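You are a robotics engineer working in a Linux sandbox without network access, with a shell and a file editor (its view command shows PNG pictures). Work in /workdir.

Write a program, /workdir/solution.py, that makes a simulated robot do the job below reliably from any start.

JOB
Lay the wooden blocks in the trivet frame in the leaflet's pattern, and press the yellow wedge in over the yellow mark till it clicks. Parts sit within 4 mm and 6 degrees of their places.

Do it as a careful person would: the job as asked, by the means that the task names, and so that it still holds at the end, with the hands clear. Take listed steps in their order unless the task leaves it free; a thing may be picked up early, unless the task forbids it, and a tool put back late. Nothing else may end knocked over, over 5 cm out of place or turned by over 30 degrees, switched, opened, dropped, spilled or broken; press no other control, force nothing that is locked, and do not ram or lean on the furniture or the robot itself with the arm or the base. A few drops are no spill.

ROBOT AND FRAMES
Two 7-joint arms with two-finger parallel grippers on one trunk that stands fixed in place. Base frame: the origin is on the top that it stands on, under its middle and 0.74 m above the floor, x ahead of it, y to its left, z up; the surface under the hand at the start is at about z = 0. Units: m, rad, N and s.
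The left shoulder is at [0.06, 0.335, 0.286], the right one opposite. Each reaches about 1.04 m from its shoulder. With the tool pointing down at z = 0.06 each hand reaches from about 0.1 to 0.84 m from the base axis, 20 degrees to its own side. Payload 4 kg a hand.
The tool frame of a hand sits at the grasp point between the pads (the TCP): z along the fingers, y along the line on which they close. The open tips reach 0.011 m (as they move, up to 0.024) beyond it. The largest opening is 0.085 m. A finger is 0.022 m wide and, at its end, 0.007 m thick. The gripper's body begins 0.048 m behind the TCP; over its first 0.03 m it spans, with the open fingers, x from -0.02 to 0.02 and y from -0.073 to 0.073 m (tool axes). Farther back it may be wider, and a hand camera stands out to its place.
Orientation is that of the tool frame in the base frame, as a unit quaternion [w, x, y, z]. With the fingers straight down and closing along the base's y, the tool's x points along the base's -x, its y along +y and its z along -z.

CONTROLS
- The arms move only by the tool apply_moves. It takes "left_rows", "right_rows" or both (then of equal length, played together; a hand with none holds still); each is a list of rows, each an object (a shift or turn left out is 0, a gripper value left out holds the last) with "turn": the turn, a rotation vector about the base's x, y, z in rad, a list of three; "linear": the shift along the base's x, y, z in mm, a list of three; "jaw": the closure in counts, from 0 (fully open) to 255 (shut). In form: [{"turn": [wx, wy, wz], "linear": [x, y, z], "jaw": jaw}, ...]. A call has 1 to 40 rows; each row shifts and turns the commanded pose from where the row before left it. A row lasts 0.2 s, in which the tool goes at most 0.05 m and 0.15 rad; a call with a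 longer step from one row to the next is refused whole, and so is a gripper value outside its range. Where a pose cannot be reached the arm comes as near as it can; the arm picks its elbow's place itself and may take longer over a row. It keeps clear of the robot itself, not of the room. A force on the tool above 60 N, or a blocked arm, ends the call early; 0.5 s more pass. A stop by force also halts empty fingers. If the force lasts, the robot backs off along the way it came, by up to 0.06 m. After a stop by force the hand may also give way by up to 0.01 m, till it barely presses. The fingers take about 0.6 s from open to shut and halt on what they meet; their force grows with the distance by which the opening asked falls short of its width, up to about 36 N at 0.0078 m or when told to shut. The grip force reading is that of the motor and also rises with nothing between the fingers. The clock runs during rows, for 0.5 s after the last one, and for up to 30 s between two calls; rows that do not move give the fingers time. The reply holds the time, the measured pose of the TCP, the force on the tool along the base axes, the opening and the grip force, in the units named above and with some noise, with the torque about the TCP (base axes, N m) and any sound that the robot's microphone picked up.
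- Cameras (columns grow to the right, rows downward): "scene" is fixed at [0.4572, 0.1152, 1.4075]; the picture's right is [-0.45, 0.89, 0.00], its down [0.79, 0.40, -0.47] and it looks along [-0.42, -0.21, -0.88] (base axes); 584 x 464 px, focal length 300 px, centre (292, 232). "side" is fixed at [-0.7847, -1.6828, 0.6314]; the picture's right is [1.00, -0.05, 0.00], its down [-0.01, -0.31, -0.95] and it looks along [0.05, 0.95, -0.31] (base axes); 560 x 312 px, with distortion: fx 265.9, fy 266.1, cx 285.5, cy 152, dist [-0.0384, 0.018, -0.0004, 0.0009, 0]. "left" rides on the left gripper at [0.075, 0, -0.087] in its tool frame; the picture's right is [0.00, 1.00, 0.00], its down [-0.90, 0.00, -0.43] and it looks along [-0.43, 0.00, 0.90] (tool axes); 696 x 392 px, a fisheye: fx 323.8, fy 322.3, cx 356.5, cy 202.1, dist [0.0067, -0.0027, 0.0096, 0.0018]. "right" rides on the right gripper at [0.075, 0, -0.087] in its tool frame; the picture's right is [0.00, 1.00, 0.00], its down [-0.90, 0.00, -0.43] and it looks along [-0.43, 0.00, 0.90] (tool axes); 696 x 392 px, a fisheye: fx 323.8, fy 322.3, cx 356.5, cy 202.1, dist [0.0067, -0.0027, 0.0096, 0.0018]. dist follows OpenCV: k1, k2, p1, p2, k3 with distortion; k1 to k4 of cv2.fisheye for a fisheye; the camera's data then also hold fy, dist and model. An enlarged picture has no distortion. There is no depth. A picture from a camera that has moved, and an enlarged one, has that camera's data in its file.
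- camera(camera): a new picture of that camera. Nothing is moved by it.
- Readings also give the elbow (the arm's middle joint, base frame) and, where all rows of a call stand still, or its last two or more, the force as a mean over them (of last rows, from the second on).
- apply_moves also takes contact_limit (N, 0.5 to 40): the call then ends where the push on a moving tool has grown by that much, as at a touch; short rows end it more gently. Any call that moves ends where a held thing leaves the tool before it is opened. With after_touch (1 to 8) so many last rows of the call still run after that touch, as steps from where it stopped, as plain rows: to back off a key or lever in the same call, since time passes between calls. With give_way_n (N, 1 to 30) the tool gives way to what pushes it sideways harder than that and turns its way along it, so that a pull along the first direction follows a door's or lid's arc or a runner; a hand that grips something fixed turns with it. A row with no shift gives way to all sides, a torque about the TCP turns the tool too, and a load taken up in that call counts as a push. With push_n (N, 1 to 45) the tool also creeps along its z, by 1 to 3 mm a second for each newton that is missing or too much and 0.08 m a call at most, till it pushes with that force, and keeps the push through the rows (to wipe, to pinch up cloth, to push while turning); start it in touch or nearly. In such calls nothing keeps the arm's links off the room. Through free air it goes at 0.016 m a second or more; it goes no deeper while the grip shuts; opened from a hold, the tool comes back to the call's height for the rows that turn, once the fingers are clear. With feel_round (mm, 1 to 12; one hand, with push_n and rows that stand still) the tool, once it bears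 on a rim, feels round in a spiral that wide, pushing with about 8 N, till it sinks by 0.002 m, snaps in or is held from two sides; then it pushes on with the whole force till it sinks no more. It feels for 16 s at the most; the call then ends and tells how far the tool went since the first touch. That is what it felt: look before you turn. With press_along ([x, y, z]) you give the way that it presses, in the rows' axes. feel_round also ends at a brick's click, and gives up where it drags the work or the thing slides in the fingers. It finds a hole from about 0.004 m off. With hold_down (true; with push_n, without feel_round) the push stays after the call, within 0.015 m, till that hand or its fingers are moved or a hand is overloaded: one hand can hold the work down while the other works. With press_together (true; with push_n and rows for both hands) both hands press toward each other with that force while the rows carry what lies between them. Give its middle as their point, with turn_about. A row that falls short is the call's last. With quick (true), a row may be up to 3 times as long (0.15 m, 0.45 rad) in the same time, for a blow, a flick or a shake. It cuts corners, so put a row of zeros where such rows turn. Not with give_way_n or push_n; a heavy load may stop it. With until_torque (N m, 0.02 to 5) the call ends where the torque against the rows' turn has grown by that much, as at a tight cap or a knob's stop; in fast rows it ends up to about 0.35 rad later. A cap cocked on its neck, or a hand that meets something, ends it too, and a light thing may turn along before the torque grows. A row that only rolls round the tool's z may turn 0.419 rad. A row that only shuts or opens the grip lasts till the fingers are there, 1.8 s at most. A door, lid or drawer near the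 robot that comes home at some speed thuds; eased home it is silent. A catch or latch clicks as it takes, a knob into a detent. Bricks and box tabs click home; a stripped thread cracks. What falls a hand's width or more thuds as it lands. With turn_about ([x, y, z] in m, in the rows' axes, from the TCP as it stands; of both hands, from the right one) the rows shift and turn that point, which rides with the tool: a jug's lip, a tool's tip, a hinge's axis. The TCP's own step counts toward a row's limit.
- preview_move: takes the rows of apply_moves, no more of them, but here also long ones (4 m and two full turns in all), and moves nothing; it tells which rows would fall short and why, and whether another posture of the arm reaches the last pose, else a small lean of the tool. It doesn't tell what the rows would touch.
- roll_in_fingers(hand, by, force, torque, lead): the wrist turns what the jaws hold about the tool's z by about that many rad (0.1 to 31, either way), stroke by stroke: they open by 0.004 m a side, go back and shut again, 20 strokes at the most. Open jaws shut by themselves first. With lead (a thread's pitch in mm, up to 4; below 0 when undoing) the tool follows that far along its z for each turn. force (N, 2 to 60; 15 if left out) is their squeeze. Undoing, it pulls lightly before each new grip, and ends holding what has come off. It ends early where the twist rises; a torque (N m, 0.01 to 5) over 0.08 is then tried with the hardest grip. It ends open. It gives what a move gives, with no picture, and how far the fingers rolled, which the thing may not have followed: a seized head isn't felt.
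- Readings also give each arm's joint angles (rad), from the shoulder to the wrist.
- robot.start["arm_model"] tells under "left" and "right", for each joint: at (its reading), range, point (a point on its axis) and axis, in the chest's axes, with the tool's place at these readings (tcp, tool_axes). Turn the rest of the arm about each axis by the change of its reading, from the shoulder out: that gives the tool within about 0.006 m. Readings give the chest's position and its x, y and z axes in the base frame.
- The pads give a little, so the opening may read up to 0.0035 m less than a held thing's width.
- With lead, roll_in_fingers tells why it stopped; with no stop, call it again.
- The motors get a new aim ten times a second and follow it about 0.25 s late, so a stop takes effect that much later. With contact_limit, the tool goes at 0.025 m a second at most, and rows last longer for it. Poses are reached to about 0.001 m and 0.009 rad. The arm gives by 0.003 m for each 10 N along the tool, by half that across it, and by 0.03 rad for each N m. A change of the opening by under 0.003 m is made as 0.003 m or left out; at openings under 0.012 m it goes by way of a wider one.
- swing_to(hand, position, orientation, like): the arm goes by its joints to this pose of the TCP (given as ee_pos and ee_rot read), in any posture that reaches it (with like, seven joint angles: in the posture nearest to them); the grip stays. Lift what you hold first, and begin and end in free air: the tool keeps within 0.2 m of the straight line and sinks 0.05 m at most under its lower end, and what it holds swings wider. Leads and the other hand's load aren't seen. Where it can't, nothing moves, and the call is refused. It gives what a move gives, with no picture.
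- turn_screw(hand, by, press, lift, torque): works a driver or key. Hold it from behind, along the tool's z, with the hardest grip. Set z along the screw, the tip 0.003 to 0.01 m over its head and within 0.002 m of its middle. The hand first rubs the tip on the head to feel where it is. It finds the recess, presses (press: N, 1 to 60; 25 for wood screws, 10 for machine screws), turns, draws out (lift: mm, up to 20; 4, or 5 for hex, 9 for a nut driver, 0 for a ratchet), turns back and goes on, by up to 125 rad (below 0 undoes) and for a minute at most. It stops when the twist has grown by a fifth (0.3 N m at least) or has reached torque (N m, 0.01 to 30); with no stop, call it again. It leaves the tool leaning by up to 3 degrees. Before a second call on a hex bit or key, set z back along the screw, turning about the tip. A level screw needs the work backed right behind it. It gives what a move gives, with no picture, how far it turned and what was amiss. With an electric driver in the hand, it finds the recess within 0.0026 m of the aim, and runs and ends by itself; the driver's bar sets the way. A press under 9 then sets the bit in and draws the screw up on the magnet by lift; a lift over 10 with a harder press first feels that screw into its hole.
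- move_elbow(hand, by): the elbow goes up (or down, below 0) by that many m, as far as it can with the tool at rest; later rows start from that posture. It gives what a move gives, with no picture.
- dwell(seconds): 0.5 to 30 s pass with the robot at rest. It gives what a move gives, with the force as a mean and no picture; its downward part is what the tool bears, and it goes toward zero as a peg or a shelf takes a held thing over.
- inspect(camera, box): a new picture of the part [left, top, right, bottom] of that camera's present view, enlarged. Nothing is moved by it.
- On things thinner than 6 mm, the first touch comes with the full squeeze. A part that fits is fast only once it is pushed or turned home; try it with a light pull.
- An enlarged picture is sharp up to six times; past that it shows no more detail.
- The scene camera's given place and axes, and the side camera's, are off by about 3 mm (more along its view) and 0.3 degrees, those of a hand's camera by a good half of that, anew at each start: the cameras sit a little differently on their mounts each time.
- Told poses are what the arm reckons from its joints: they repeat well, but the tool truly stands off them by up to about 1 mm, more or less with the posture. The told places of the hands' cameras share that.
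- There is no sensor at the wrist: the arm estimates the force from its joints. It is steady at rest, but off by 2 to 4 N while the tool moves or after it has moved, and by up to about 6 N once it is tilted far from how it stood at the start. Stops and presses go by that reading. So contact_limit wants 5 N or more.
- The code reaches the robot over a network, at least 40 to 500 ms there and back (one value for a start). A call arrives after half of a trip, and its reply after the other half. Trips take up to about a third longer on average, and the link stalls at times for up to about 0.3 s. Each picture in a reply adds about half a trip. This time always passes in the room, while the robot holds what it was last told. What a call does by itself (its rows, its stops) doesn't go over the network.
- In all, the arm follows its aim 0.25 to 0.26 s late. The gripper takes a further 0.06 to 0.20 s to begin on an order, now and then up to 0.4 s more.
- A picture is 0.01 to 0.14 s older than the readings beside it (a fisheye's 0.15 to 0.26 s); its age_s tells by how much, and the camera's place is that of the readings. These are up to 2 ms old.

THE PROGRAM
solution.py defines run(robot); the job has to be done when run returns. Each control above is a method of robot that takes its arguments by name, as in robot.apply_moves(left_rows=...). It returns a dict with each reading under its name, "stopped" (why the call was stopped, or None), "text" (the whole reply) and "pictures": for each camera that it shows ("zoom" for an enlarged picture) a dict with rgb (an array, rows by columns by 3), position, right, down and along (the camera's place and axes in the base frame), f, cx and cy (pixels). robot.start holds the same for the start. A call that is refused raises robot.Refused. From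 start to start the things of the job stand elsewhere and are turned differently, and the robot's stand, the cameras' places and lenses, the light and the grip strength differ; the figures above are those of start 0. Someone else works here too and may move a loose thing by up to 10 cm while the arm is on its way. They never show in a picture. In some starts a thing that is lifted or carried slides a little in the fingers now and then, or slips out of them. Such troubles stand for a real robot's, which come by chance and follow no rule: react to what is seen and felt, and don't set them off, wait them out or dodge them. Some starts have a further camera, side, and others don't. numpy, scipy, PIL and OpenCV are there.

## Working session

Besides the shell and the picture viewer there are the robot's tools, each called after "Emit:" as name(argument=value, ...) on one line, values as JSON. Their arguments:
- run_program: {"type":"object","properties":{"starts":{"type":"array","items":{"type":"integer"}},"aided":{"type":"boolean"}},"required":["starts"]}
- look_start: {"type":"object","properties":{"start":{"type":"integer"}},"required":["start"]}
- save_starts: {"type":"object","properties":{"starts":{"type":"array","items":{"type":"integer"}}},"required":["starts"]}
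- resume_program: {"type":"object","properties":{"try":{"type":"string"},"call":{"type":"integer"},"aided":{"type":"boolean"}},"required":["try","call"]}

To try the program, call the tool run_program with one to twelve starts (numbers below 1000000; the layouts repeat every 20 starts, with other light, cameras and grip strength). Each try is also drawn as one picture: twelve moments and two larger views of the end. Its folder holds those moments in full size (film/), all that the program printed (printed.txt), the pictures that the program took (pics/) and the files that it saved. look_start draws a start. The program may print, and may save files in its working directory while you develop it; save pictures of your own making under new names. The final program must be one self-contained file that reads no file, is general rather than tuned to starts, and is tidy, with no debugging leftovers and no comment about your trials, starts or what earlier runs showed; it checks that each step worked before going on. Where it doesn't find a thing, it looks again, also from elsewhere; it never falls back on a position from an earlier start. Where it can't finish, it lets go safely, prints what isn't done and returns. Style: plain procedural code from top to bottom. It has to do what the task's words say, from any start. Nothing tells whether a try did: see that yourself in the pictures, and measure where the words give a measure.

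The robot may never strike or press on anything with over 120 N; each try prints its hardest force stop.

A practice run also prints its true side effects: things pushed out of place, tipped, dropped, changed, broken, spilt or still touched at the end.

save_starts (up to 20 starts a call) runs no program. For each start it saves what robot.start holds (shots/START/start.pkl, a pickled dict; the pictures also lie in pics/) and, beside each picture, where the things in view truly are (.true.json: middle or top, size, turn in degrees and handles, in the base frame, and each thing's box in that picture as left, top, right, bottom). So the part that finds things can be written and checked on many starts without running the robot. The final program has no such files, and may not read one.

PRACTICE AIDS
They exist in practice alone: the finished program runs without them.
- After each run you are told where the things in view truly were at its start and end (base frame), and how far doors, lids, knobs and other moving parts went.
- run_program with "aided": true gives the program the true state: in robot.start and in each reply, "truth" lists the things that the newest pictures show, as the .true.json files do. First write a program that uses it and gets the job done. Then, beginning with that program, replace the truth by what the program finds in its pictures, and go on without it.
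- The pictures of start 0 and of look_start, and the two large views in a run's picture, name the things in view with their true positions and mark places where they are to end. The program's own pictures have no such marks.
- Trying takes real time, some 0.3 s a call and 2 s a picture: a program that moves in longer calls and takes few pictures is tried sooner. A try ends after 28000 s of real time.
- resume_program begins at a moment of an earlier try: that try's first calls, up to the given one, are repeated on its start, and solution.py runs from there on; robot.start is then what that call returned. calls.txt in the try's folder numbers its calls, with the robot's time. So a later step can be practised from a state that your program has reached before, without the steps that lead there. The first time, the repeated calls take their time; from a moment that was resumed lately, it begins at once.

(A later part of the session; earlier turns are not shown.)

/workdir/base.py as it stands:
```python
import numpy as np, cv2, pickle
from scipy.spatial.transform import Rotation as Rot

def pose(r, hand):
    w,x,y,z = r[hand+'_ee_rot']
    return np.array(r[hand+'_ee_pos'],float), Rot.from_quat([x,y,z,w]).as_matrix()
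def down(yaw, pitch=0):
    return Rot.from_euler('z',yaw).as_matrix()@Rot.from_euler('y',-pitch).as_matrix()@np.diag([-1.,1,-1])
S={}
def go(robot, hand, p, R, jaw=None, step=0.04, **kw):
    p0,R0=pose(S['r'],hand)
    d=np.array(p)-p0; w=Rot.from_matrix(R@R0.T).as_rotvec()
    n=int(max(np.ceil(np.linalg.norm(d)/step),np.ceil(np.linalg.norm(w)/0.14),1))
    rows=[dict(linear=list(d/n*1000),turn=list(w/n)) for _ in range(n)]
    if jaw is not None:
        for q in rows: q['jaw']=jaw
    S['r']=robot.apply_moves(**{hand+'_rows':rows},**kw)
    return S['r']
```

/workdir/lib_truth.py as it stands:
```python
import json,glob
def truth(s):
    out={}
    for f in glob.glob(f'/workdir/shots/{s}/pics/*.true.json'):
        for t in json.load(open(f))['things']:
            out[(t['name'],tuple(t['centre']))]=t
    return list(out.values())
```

```bash
cd /workdir; ls runs/004_start7/pics runs/004_start3/pics | grep png; python3 -c "
from PIL import Image
import glob
fs=sorted(glob.glob('runs/004_start7/pics/*zoom.png'))
ims=[Image.open(f).rotate(180) for f in fs[:4]]
M=Image.new('RGB',(1392,1392))
for im,(i,j) in zip(ims,[(1,1),(0,1),(1,0),(0,0)]): M.paste(im,(i*696,j*696))
M.save('pics/leaf7.jpg',quality=92)
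a=Image.open(fs[4]); b=Image.open(sorted(glob.glob('runs/004_start3/pics/*zoom.png'))[4])
M=Image.new('RGB',(1392,696)); M.paste(a,(0,0)); M.paste(b,(696,0)); M.save('pics/wedge_end.jpg',quality=92)
"
```

```text
000_left.png
000_right.png
000_scene.png
000_side.png
004_left.png
005_zoom.png
006_zoom.png
007_zoom.png
008_zoom.png
012_left.png
013_zoom.png
000_left.png
000_right.png
000_scene.png
000_side.png
003_left.png
004_zoom.png
005_zoom.png
006_zoom.png
007_zoom.png
012_left.png
013_zoom.png
```

View /workdir/pics/leaf7.jpg

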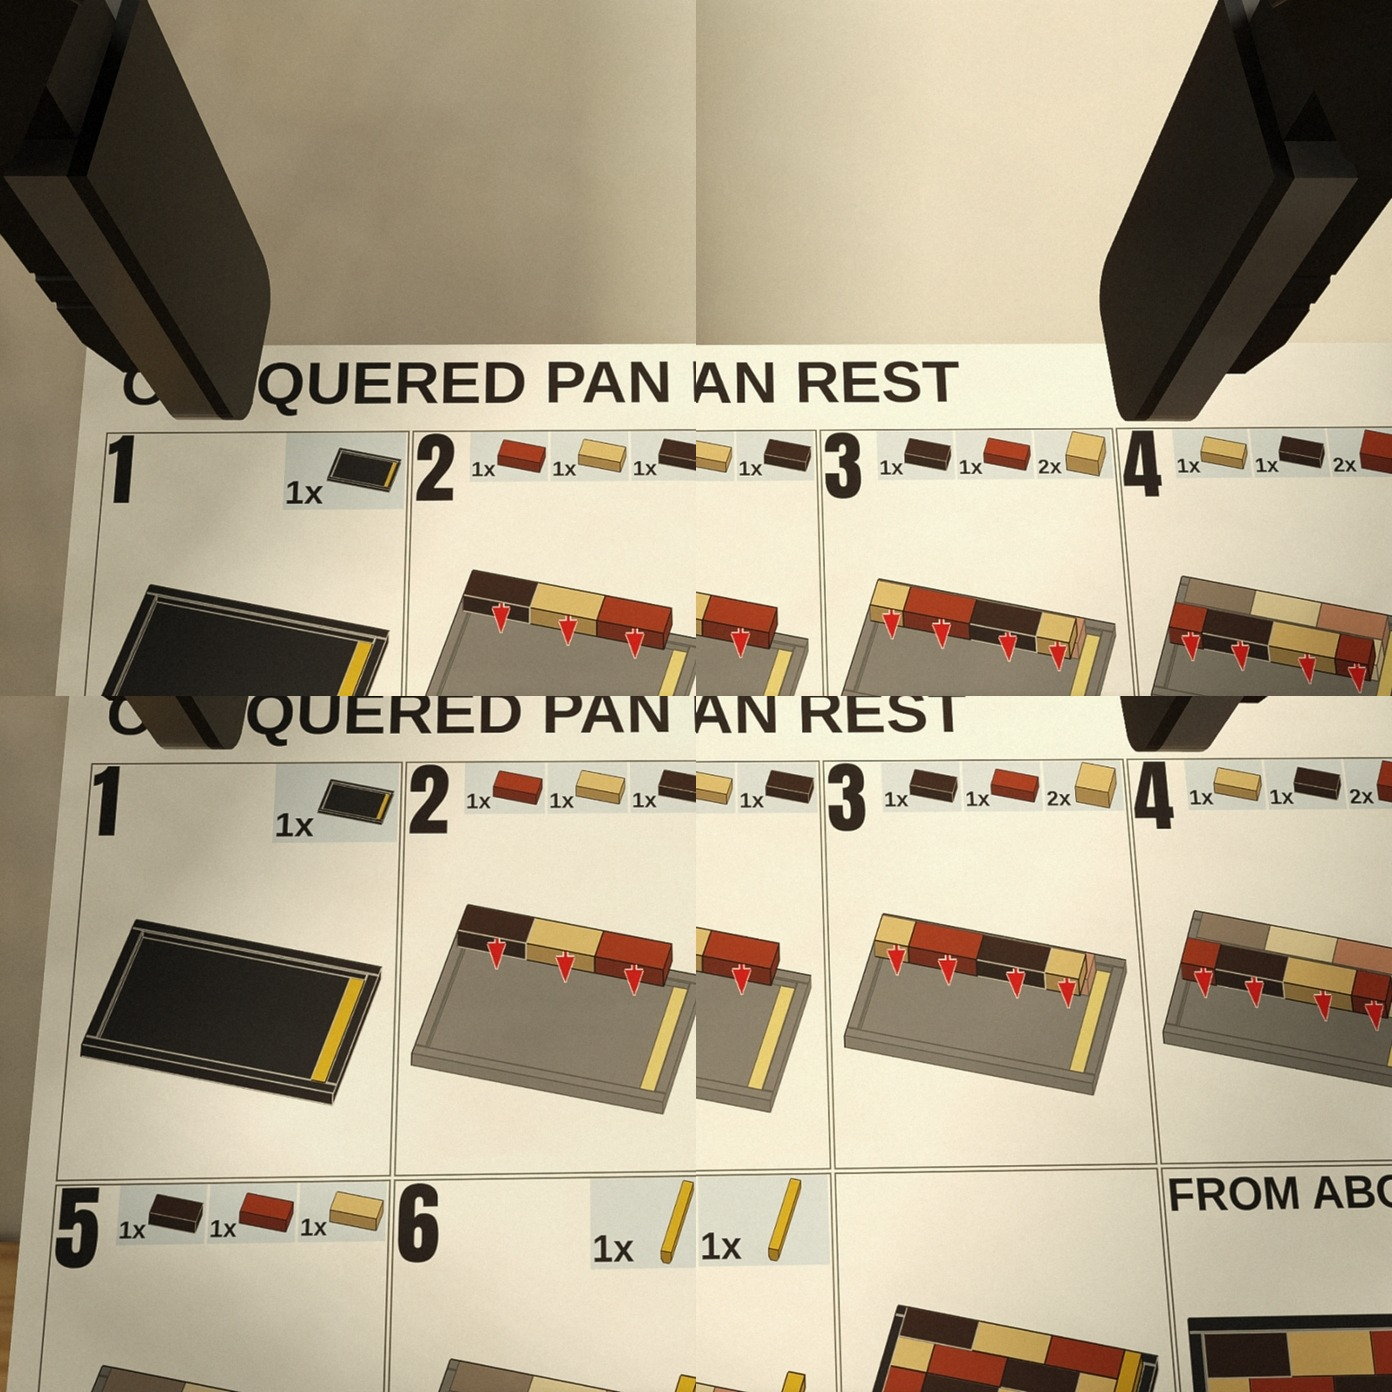

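View /workdir/pics/wedge_end.jpg

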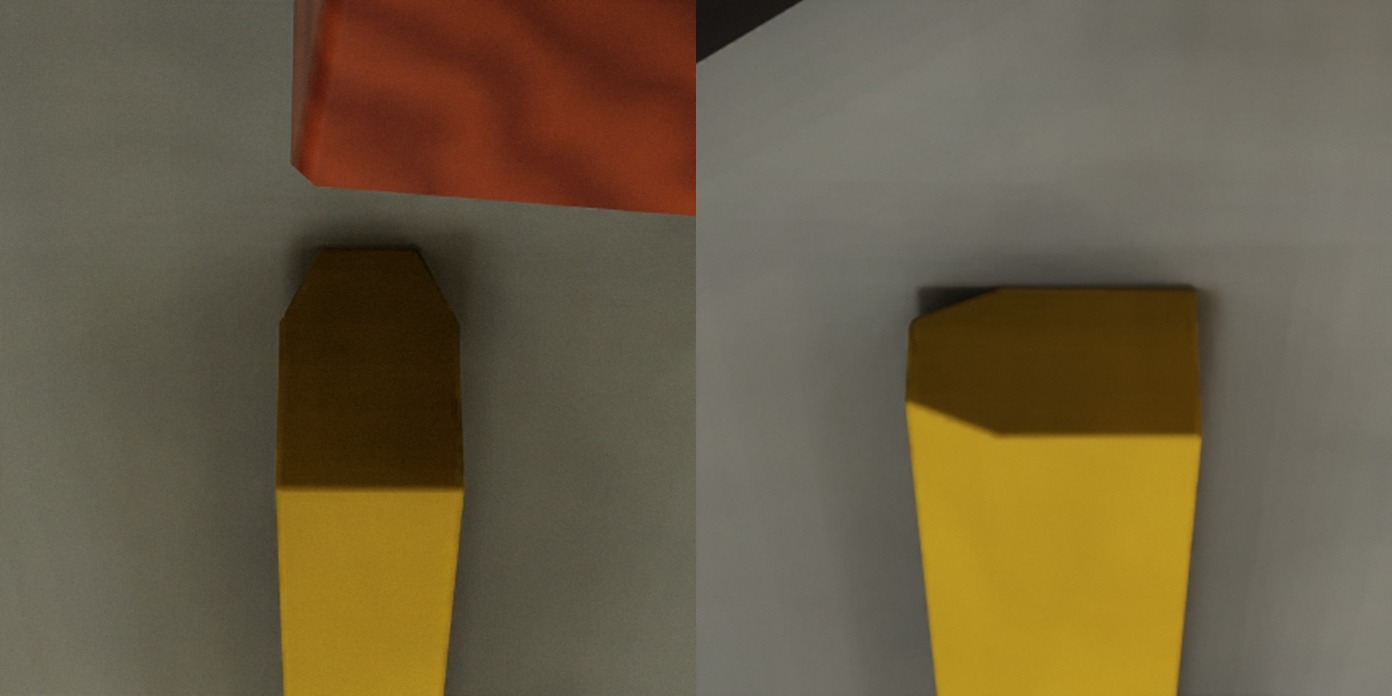

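```bash
cd /workdir; cat > cam.py <<'E'
import numpy as np, json, cv2
from PIL import Image
def load(f):
    p=json.load(open(f.replace('.png','.json')))
    for k in ('position','right','down','along','dist'):
        if k in p: p[k]=np.array(p[k])
    p['rgb']=np.array(Image.open(f).convert('RGB'))
    return p
def project(pic,P):
    d=np.asarray(P,float)-pic['position']
    x,y,z=d@pic['right'],d@pic['down'],d@pic['along']
    if pic.get('model')=='fisheye':
        r=np.hypot(x,y)+1e-12; th=np.arctan2(r,z); k=pic['dist']
        s=th*(1+k[0]*th**2+k[1]*th**4+k[2]*th**6+k[3]*th**8)/r
    else: s=1/np.maximum(z,1e-6)
    return np.stack([pic['cx']+pic['f']*s*x,pic['cy']+pic.get('fy',pic['f'])*s*y],-1)
def ortho(pic,o,u,v,nu,nv):
    I,J=np.meshgrid(np.arange(nu),np.arange(nv))
    P=np.array(o)+I[...,None]*np.array(u)+J[...,None]*np.array(v)
    uv=project(pic,P).astype(np.float32)-0.5
    return cv2.remap(pic['rgb'],uv[...,0],uv[...,1],cv2.INTER_LINEAR)
E
python3 -c "
from cam import *
from lib_truth import *
import pickle
ims=[]
for s in range(20):
    st=pickle.load(open(f'shots/{s}/start.pkl','rb'))
    print(s,st['left_ee_pos'],st['right_ee_pos'],st['left_ee_rot'],st['right_ee_rot'], st['chest position'], [ (k,round(v['f'])) for k,v in st['pictures'].items()])
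    t=np.radians(55)
    a=np.array([np.cos(t),0,np.sin(t)])
    row=[ortho(st['pictures'][c],np.array([0.53,0.25,0.0])+a*0.16,[0,-0.001,0],-a*0.001,600,160) for c in ('left','right')]
    ims.append(np.hstack(row))
Image.fromarray(np.vstack([np.hstack([ims[i],]) for i in range(0,10)])).save('pics/pat0.jpg',quality=90)
Image.fromarray(np.vstack([np.hstack([ims[i],]) for i in range(10,20)])).save('pics/pat1.jpg',quality=90)
"
```

```text
0 [0.4409, 0.1302, 0.2568] [0.4608, -0.2885, 0.299] [0.0, -0.001, 1.0, 0.0] [0.001, 0.0, 1.0, 0.0] [-0.0, -0.0, 0.2857] [('scene', 300), ('right', 324), ('left', 324), ('side', 266)]
1 [0.4214, 0.1829, 0.3136] [0.4847, -0.2454, 0.3088] [0.0, -0.001, 1.0, 0.0] [0.0, 0.0, 1.0, 0.0] [0.0001, 0.0001, 0.2858] [('scene', 337), ('right', 324), ('left', 324), ('side', 410)]
2 [0.4541, 0.076, 0.3351] [0.4719, -0.4094, 0.3192] [0.001, -0.001, 1.0, 0.0] [0.001, -0.001, 1.0, 0.0] [-0.0001, -0.0001, 0.2858] [('scene', 376), ('right', 324), ('left', 324), ('side', 354)]
3 [0.4112, 0.2063, 0.3563] [0.4544, -0.0688, 0.2714] [0.0, -0.001, 1.0, 0.0] [0.001, 0.0, 1.0, 0.0] [-0.0001, 0.0002, 0.2858] [('scene', 314), ('right', 324), ('left', 324), ('side', 352)]
4 [0.5139, 0.3873, 0.2528] [0.4377, -0.1412, 0.2949] [0.0, 0.0, 1.0, 0.0] [0.0, -0.001, 1.0, 0.0] [-0.0, -0.0001, 0.2858] [('scene', 504), ('right', 324), ('left', 324), ('side', 296)]
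5 [0.4601, 0.0084, 0.3584] [0.4126, -0.3541, 0.2901] [0.0, -0.001, 1.0, -0.001] [0.001, 0.0, 1.0, 0.0] [0.0001, -0.0, 0.2857] [('scene', 553), ('right', 324), ('left', 324), ('side', 293)]
6 [0.4085, 0.3583, 0.2749] [0.3745, -0.0336, 0.3135] [0.0, 0.0, 1.0, 0.0] [0.0, -0.001, 1.0, 0.0] [0.0001, -0.0002, 0.2858] [('scene', 350), ('right', 324), ('left', 324), ('side', 346)]
7 [0.4434, 0.1212, 0.3192] [0.4654, -0.2802, 0.3119] [0.0, 0.0, 1.0, 0.0] [0.0, -0.002, 1.0, -0.001] [-0.0, -0.0001, 0.2857] [('scene', 461), ('right', 324), ('left', 324), ('side', 354)]
8 [0.439, 0.137, 0.3288] [0.4608, -0.2888, 0.2713] [0.001, -0.001, 1.0, 0.0] [0.001, 0.0, 1.0, 0.0] [-0.0, 0.0001, 0.2859] [('scene', 356), ('right', 324), ('left', 324), ('side', 344)]
9 [0.4196, 0.1891, 0.3422] [0.439, -0.1378, 0.2776] [0.001, -0.001, 1.0, 0.0] [0.0, 0.0, 1.0, 0.001] [-0.0, 0.0001, 0.2858] [('scene', 637), ('right', 324), ('left', 324), ('side', 295)]
10 [0.4318, 0.1573, 0.2762] [0.5103, -0.2962, 0.2722] [0.001, 0.001, 1.0, 0.0] [0.0, 0.0, 1.0, 0.0] [0.0001, 0.0001, 0.2859] [('scene', 508), ('right', 324), ('left', 324), ('side', 287)]
11 [0.4352, 0.1479, 0.3287] [0.4305, -0.1611, 0.3181] [0.0, -0.001, 1.0, 0.0] [0.001, 0.002, 1.0, 0.0] [-0.0001, -0.0001, 0.2858] [('scene', 637), ('right', 324), ('left', 324), ('side', 271)]
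12 [0.4599, 0.2896, 0.2816] [0.4548, -0.0684, 0.2564] [0.001, 0.0, 1.0, 0.0] [0.001, 0.001, 1.0, 0.0] [-0.0, -0.0001, 0.2858] [('scene', 317), ('right', 324), ('left', 324), ('side', 349)]
13 [0.4433, 0.1211, 0.274] [0.4056, -0.2172, 0.3562] [-0.001, -0.001, 1.0, 0.0] [0.0, 0.0, 1.0, 0.0] [-0.0, -0.0001, 0.2858] [('scene', 431), ('right', 324), ('left', 324), ('side', 407)]
14 [0.5374, 0.0832, 0.3293] [0.3773, -0.2628, 0.3473] [0.001, -0.001, 1.0, -0.001] [0.001, 0.0, 1.0, 0.0] [0.0001, -0.0001, 0.2859] [('scene', 497), ('right', 324), ('left', 324), ('side', 265)]
15 [0.4252, 0.1752, 0.3126] [0.4279, -0.1686, 0.2707] [0.0, 0.0, 1.0, 0.0] [0.0, 0.0, 1.0, 0.0] [-0.0002, -0.0, 0.2858] [('scene', 314), ('right', 324), ('left', 324), ('side', 264)]
16 [0.4108, 0.2071, 0.3532] [0.4494, -0.0957, 0.3138] [0.0, -0.001, 1.0, 0.0] [0.001, -0.001, 1.0, 0.001] [-0.0001, -0.0001, 0.286] [('scene', 492), ('right', 324), ('left', 324), ('side', 367)]
17 [0.4709, 0.2695, 0.3348] [0.4317, -0.1592, 0.2775] [-0.001, -0.001, 1.0, 0.001] [0.001, 0.0, 1.0, -0.001] [0.0001, -0.0001, 0.2856] [('scene', 490), ('right', 324), ('left', 324), ('side', 317)]
18 [0.4769, 0.337, 0.2635] [0.4451, -0.1153, 0.2713] [0.001, 0.0, 1.0, 0.0] [0.0, 0.0, 1.0, 0.0] [0.0001, 0.0001, 0.2858] [('scene', 492), ('right', 324), ('left', 324), ('side', 291)]
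19 [0.4557, 0.0555, 0.2623] [0.4094, -0.3573, 0.2707] [-0.001, 0.0, 1.0, 0.001] [0.0, 0.001, 1.0, -0.001] [-0.0001, 0.0001, 0.2858] [('scene', 388), ('right', 324), ('left', 324), ('side', 271)]
```

View /workdir/pics/pat0.jpg

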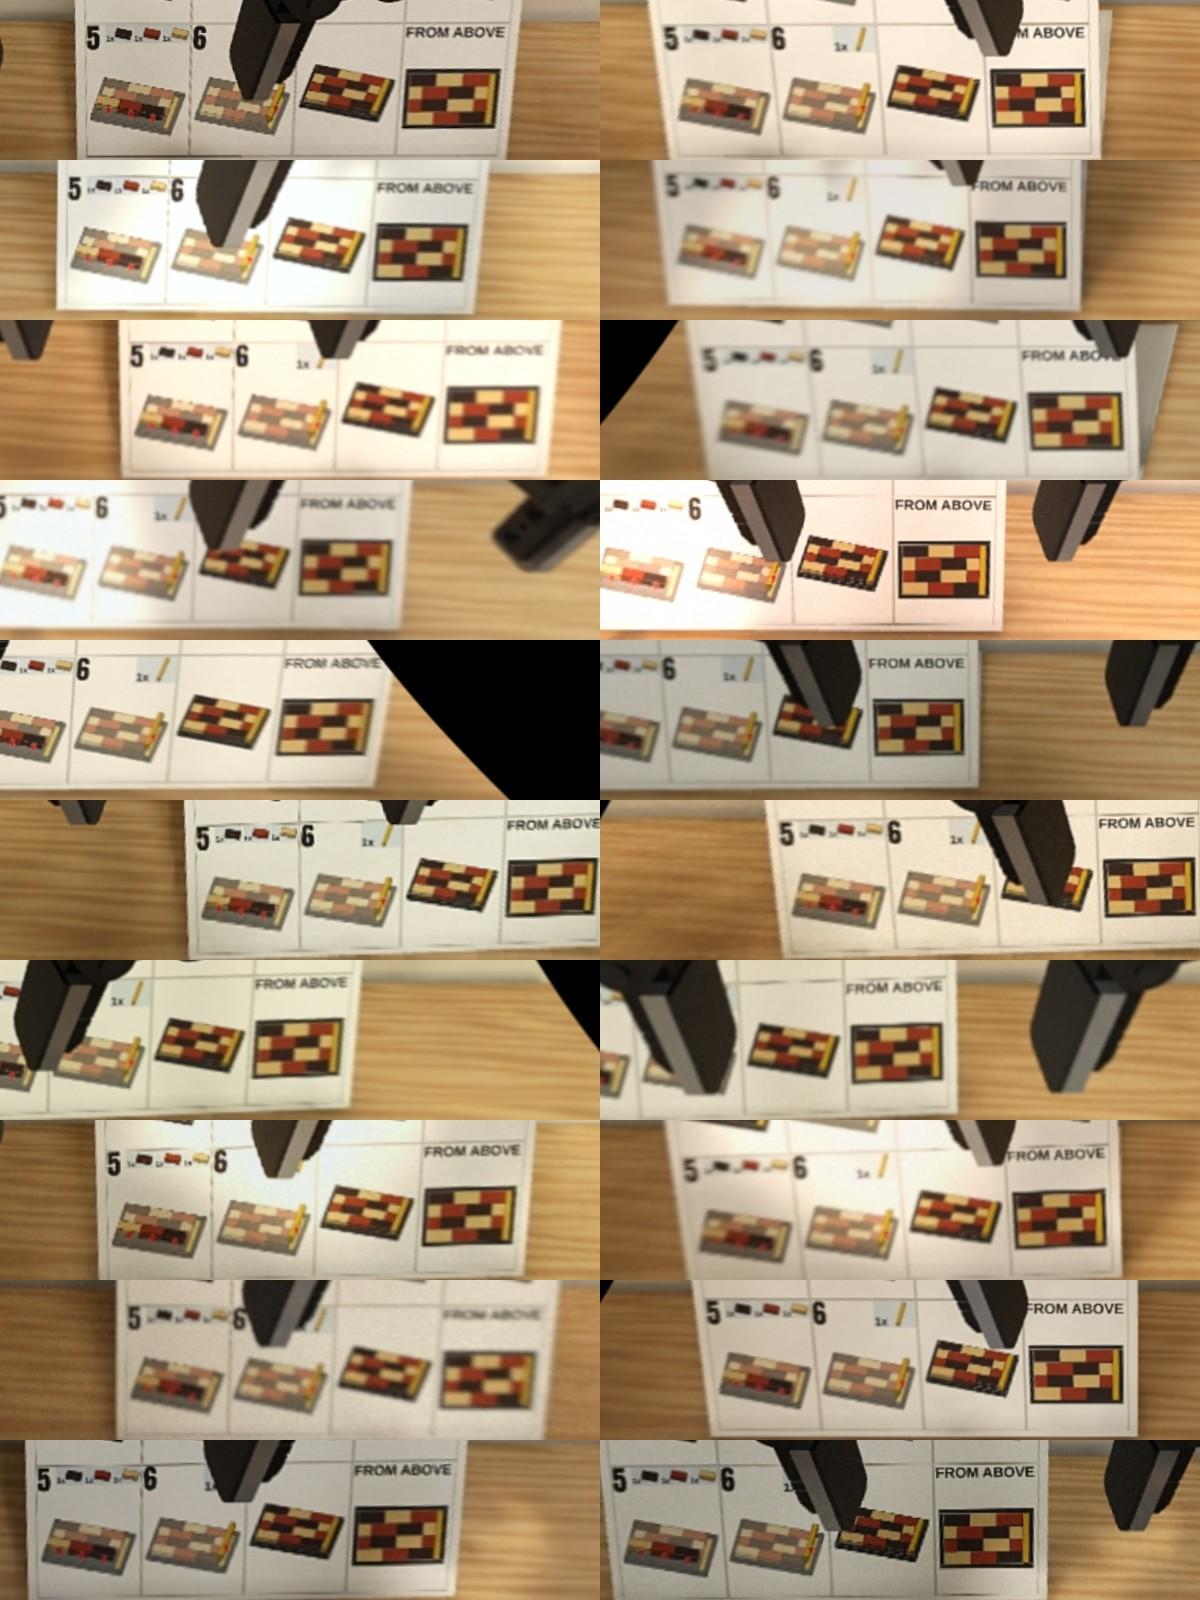

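View /workdir/pics/pat1.jpg

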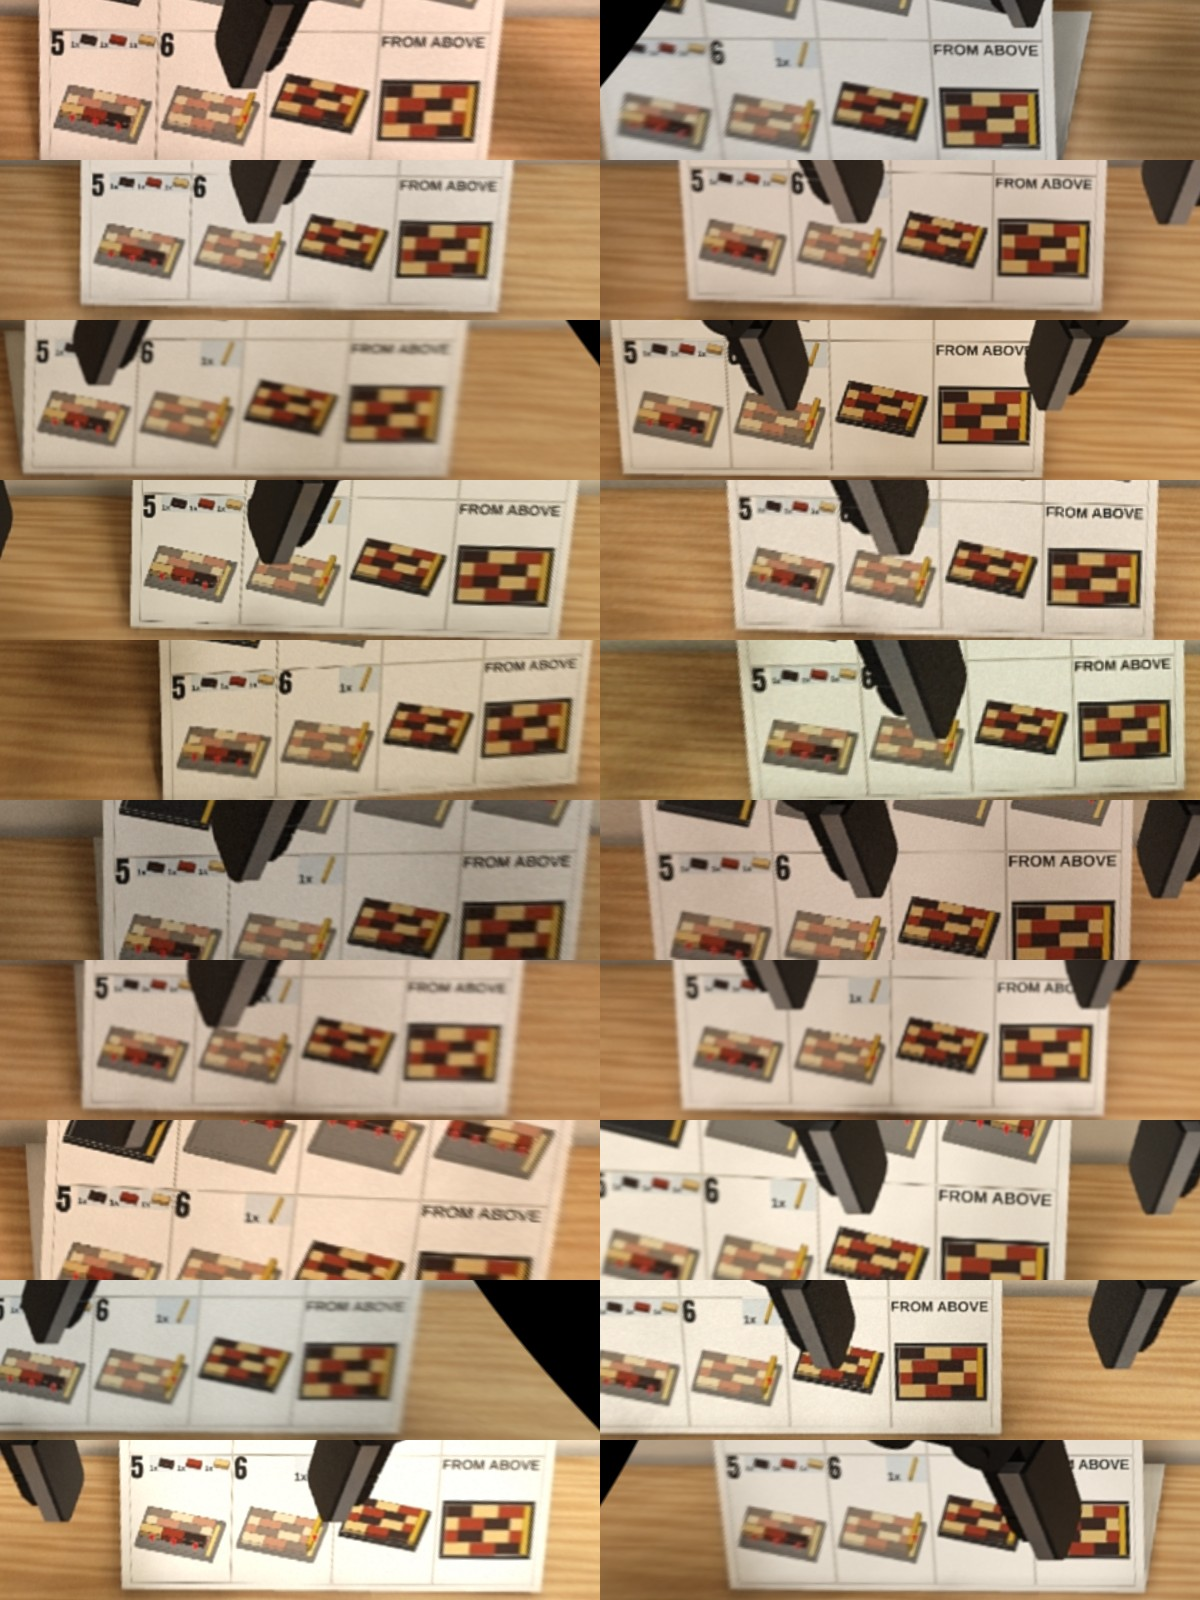

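```bash
cd /workdir; cat base.py cam.py > solution.py; cat >> solution.py <<'E'
def zoom(robot,hand,P,half):
    pic=S['pic']; 
    p,R=pose(S['r'],hand)
    pic=dict(pic,position=p+R@[0.075,0,-0.087],right=R@[0,1,0],down=R@[-0.9026,0,-0.4305],along=R@[-0.4305,0,0.9026])
    u,v=project(pic,P)
    u=np.clip(u,half,696-half); v=np.clip(v,half,392-half)
    return robot.inspect(camera=hand,box=[int(u-half),int(v-half),int(u+half),int(v+half)])
def run(robot):
    S['r']=robot.start; S['pic']=robot.start['pictures']['left']
    r=go(robot,'right',[0.35,-0.4,0.3],down(0))
    for tgt,R in (([0.157,-0.457,0.04],down(0)),([0.14,-0.306,0.04],down(0)),([0.14,-0.306,0.04],down(0,-0.7)),([0.14,-0.306,0.04],down(np.pi*0.99,0.7))):
        p0,R0=pose(S['r'],'right')
        q=robot.preview_move(right_rows=[dict(linear=list((np.array(tgt)-p0)*1000),turn=list(Rot.from_matrix(R@R0.T).as_rotvec()))])
        print(q['text'],{k:v for k,v in q.items() if k not in('text','truth')})
    for yaw,tgt in ((0,[0.33,-0.03,0.10]),(1.57,[0.285,0.015,0.10]),(-1.57,[0.285,-0.075,0.10])):
        r=go(robot,'left',tgt,down(yaw))
        for k in range(4):
            p,R=pose(S['r'],'left'); print(np.round((p-tgt)*1000,1),np.round(np.degrees(Rot.from_matrix(R@down(yaw).T).as_rotvec()),2),S['r']['left_contact_force'])
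            if k==0: S['r']=robot.dwell(seconds=0.5)
            elif k<3: go(robot,'left',tgt,down(yaw))
        robot.dwell(seconds=0.5)
        robot.inspect(camera='left',box=[160,0,552,392])
        for sx in(-1,1):
            for sy in (-1,1):
                zoom(robot,'left',[0.285+sx*0.062,-0.03+sy*0.095,0.022],40)
    for jaw in (0,60,120,165,210,255):
        S['r']=robot.apply_moves(left_rows=[dict(jaw=jaw)]); robot.dwell(seconds=0.5)
        print(jaw,S['r']['left_width'],S['r']['left_grasp_force'])
        robot.inspect(camera='left',box=[206,150,506,392])
    S['r']=robot.apply_moves(left_rows=[dict(jaw=0)])
    print('small steps')
    for d in ([0.3,0,0],[0.3,0,0],[0.3,0,0],[-0.3,0,0],[-0.3,0,0],[0,0.5,0],[0,-0.5,0],[0,0,-0.5],[0,0,0.5],[0,0,0],[0,0,0],[5,0,0],[-5,0,0]):
        r=robot.apply_moves(left_rows=[dict(linear=d)])
        print(d,r['left_ee_pos'],r['left_ee_rot'])
E
```

```text
(no output)
```

Emit:
run_program(starts=[7])

```text
start 7: the program ran to its end; ended at 52 s after 67 calls; force stops 0; side effects: none; picture: runs/005_start7/film.png
truly, at the start (base frame, m): trivet frame middle [0.285, -0.03, 0.019], turned -90.0 degrees; long walnut block middle [0.391, -0.331, 0.021], turned 26.0 degrees; long maple block middle [0.435, -0.146, 0.021], turned -22.0 degrees; long cherry block middle [0.313, -0.21, 0.021], turned 57.0 degrees; square maple block middle [0.183, 0.261, 0.017], turned 102.0 degrees; long cherry block middle [0.422, 0.34, 0.021], turned -19.0 degrees; long walnut block middle [0.43, -0.22, 0.021], turned -84.0 degrees; square maple block middle [0.167, -0.237, 0.011], turned 115.0 degrees; square cherry block middle [0.289, 0.113, 0.021], turned 95.0 degrees; long walnut block middle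 [0.158, 0.169, 0.011], turned 129.0 degrees; long maple block middle [0.371, -0.41, 0.021], turned -136.0 degrees; square cherry block middle [0.286, 0.222, 0.021], turned 74.0 degrees; long maple block middle [0.437, 0.136, 0.021], turned 21.0 degrees; long cherry block middle [0.446, 0.076, 0.021], turned -7.0 degrees; long walnut block middle [0.21, -0.396, 0.021], turned 136.0 degrees; locking wedge middle [0.42, -0.03, 0.021], turned 0.0 degrees
truly, at the end (base frame, m): trivet frame middle [0.285, -0.03, 0.019], turned -90.0 degrees; long walnut block middle [0.391, -0.331, 0.021], turned 26.0 degrees; long maple block middle [0.435, -0.146, 0.021], turned -22.0 degrees; long cherry block middle [0.313, -0.21, 0.021], turned 57.0 degrees; square maple block middle [0.183, 0.261, 0.017], turned 102.0 degrees; long cherry block middle [0.422, 0.34, 0.021], turned -19.0 degrees; long walnut block middle [0.43, -0.22, 0.021], turned -84.0 degrees; square maple block middle [0.167, -0.237, 0.011], turned 115.0 degrees; square cherry block middle [0.289, 0.113, 0.021], turned 95.0 degrees; long walnut block middle [0.158, 0.169, 0.011], turned 129.0 degrees; long maple block middle [0.371, -0.41, 0.021], turned -136.0 degrees; square cherry block middle [0.286, 0.222, 0.021], turned 74.0 degrees; long maple block middle [0.437, 0.136, 0.021], turned 21.0 degrees; long cherry block middle [0.446, 0.076, 0.021], turned -7.0 degrees; long walnut block middle [0.21, -0.396, 0.021], turned 136.0 degrees; locking wedge middle [0.42, -0.03, 0.021], turned 0.0 degrees
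the shoulder); short by 0.137 m and 0.0 rad; no clear posture reaches the last pose from here; it does with the tool turned by [-0.367, 0.367, 0.0] rad about the base axes) {'stopped': None, 'right hand would fall short': 'row 1 (row 1: joint 4 at its end (1 is at the shoulder); short by 0.137 m and 0.0 rad; no clear posture reaches the last pose from here; it does with the tool turned by [-0.367, 0.367, 0.0] rad about the base axes)', 'pictures': {}}
every row is in reach {'stopped': None, 'every row is in reach': '', 'pictures': {}}
right hand would fall short: row 1 (row 1: joint 6, 7 at its end (1 is at the shoulder); short by 0.162 m and 1.449 rad; another posture of the arm reaches the last pose) {'stopped': None, 'right hand would fall short': 'row 1 (row 1: joint 6, 7 at its end (1 is at the shoulder); short by 0.162 m and 1.449 rad; another posture of the arm reaches the last pose)', 'pictures': {}}
[ 0.  -0.5 -0.3] [0.11 0.   0.11] [-0.4, 0.4, 0.2]
[-0.4 -0.2  0.6] [0. 0. 0.] [0.3, 0.5, 0.4]
[ 0.2  0.6 -0.8] [0. 0. 0.] [-1.0, 0.9, 0.2]
[ 0.4 -1.1  0.4] [0. 0. 0.] [0.1, 0.4, 0.6]
[-1.4  0.4  0.1] [-0.16  0.    0.21] [-0.8, 0.0, -0.3]
[-1.   0.3  0.1] [-0.08 -0.08  0.21] [-0.4, 0.4, -0.3]
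[ 0.1 -0.4  0.1] [-0.08 -0.08  0.21] [-0.2, 0.9, -0.6]
[0.6 0.2 0.1] [ 0.16  0.32 -0.36] [-0.8, 1.0, 0.5]
[ 0.7  1.4 -0.3] [-0.    0.32 -0.21] [-0.5, -0.1, 0.4]
[ 0.6  1.2 -0.2] [-0.    0.16 -0.05] [-0.1, -0.2, 0.6]
[ 0.3 -0.7  0.2] [-0.    0.16 -0.05] [0.1, 1.3, 0.0]
[-0.8  0.2 -0.3] [-0.    0.16 -0.05] [-0.2, 0.8, -0.9]
0 0.0852 0.1
60 0.0653 0.1
120 0.0451 0.1
165 0.0304 0.1
210 0.0151 0.0
255 0.0 21.6
small steps
[0.3, 0, 0] [0.2843, -0.0748, 0.0998] [0.002, 0.707, 0.707, 0.002]
[0.3, 0, 0] [0.2851, -0.0757, 0.0999] [0.002, 0.707, 0.707, 0.002]
[0.3, 0, 0] [0.2851, -0.0757, 0.0998] [0.002, 0.707, 0.707, 0.002]
[-0.3, 0, 0] [0.2851, -0.0757, 0.0999] [0.002, 0.707, 0.707, 0.002]
[-0.3, 0, 0] [0.2851, -0.0757, 0.0999] [0.002, 0.707, 0.707, 0.002]
[0, 0.5, 0] [0.2843, -0.0749, 0.0998] [0.002, 0.707, 0.707, 0.002]
[0, -0.5, 0] [0.2843, -0.075, 0.0998] [0.002, 0.707, 0.707, 0.002]
[0, 0, -0.5] [0.2843, -0.0749, 0.0997] [0.002, 0.707, 0.707, 0.002]
[0, 0, 0.5] [0.2843, -0.0749, 0.0998] [0.002, 0.707, 0.707, 0.002]
[0, 0, 0] [0.2843, -0.075, 0.0998] [0.002, 0.707, 0.707, 0.002]
[0, 0, 0] [0.2843, -0.0749, 0.0998] [0.002, 0.707, 0.707, 0.002]
[5, 0, 0] [0.2899, -0.0755, 0.0998] [0.001, 0.707, 0.707, 0.001]
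[-5, 0, 0] [0.2845, -0.0751, 0.1] [0.002, 0.707, 0.707, 0.002]
```

```bash
cd /workdir; ls runs/005_start7/pics | grep zoom.png | tr '\n' ' '; cat > mont.py <<'E'
import sys
from PIL import Image
def mont(fs,out,cols=3,w=464):
    ims=[Image.open(f).convert('RGB') if isinstance(f,str) else Image.fromarray(f) for f in fs]
    ims=[i.resize((w,int(i.size[1]*w/i.size[0])),Image.LANCZOS) for i in ims]
    h=max(i.size[1] for i in ims); rows=(len(ims)+cols-1)//cols
    M=Image.new('RGB',(w*cols,h*rows))
    for k,i in enumerate(ims): M.paste(i,((k%cols)*w,(k//cols)*h))
    M.save(out,quality=90)
if __name__=='__main__': mont(sys.argv[4:],sys.argv[1],int(sys.argv[2]),int(sys.argv[3]))
E
f=($(ls runs/005_start7/pics/*zoom.png)); python3 mont.py pics/a.jpg 3 464 ${f[@]:0:5} ${f[5]};  python3 mont.py pics/b.jpg 3 464 ${f[@]:15:6}
```

```text
012_zoom.png 013_zoom.png 014_zoom.png 015_zoom.png 016_zoom.png 023_zoom.png 024_zoom.png 025_zoom.png 026_zoom.png 027_zoom.png 034_zoom.png 035_zoom.png 036_zoom.png 037_zoom.png 038_zoom.png 042_zoom.png 045_zoom.png 049_zoom.png 052_zoom.png 055_zoom.png 059_zoom.png 
```

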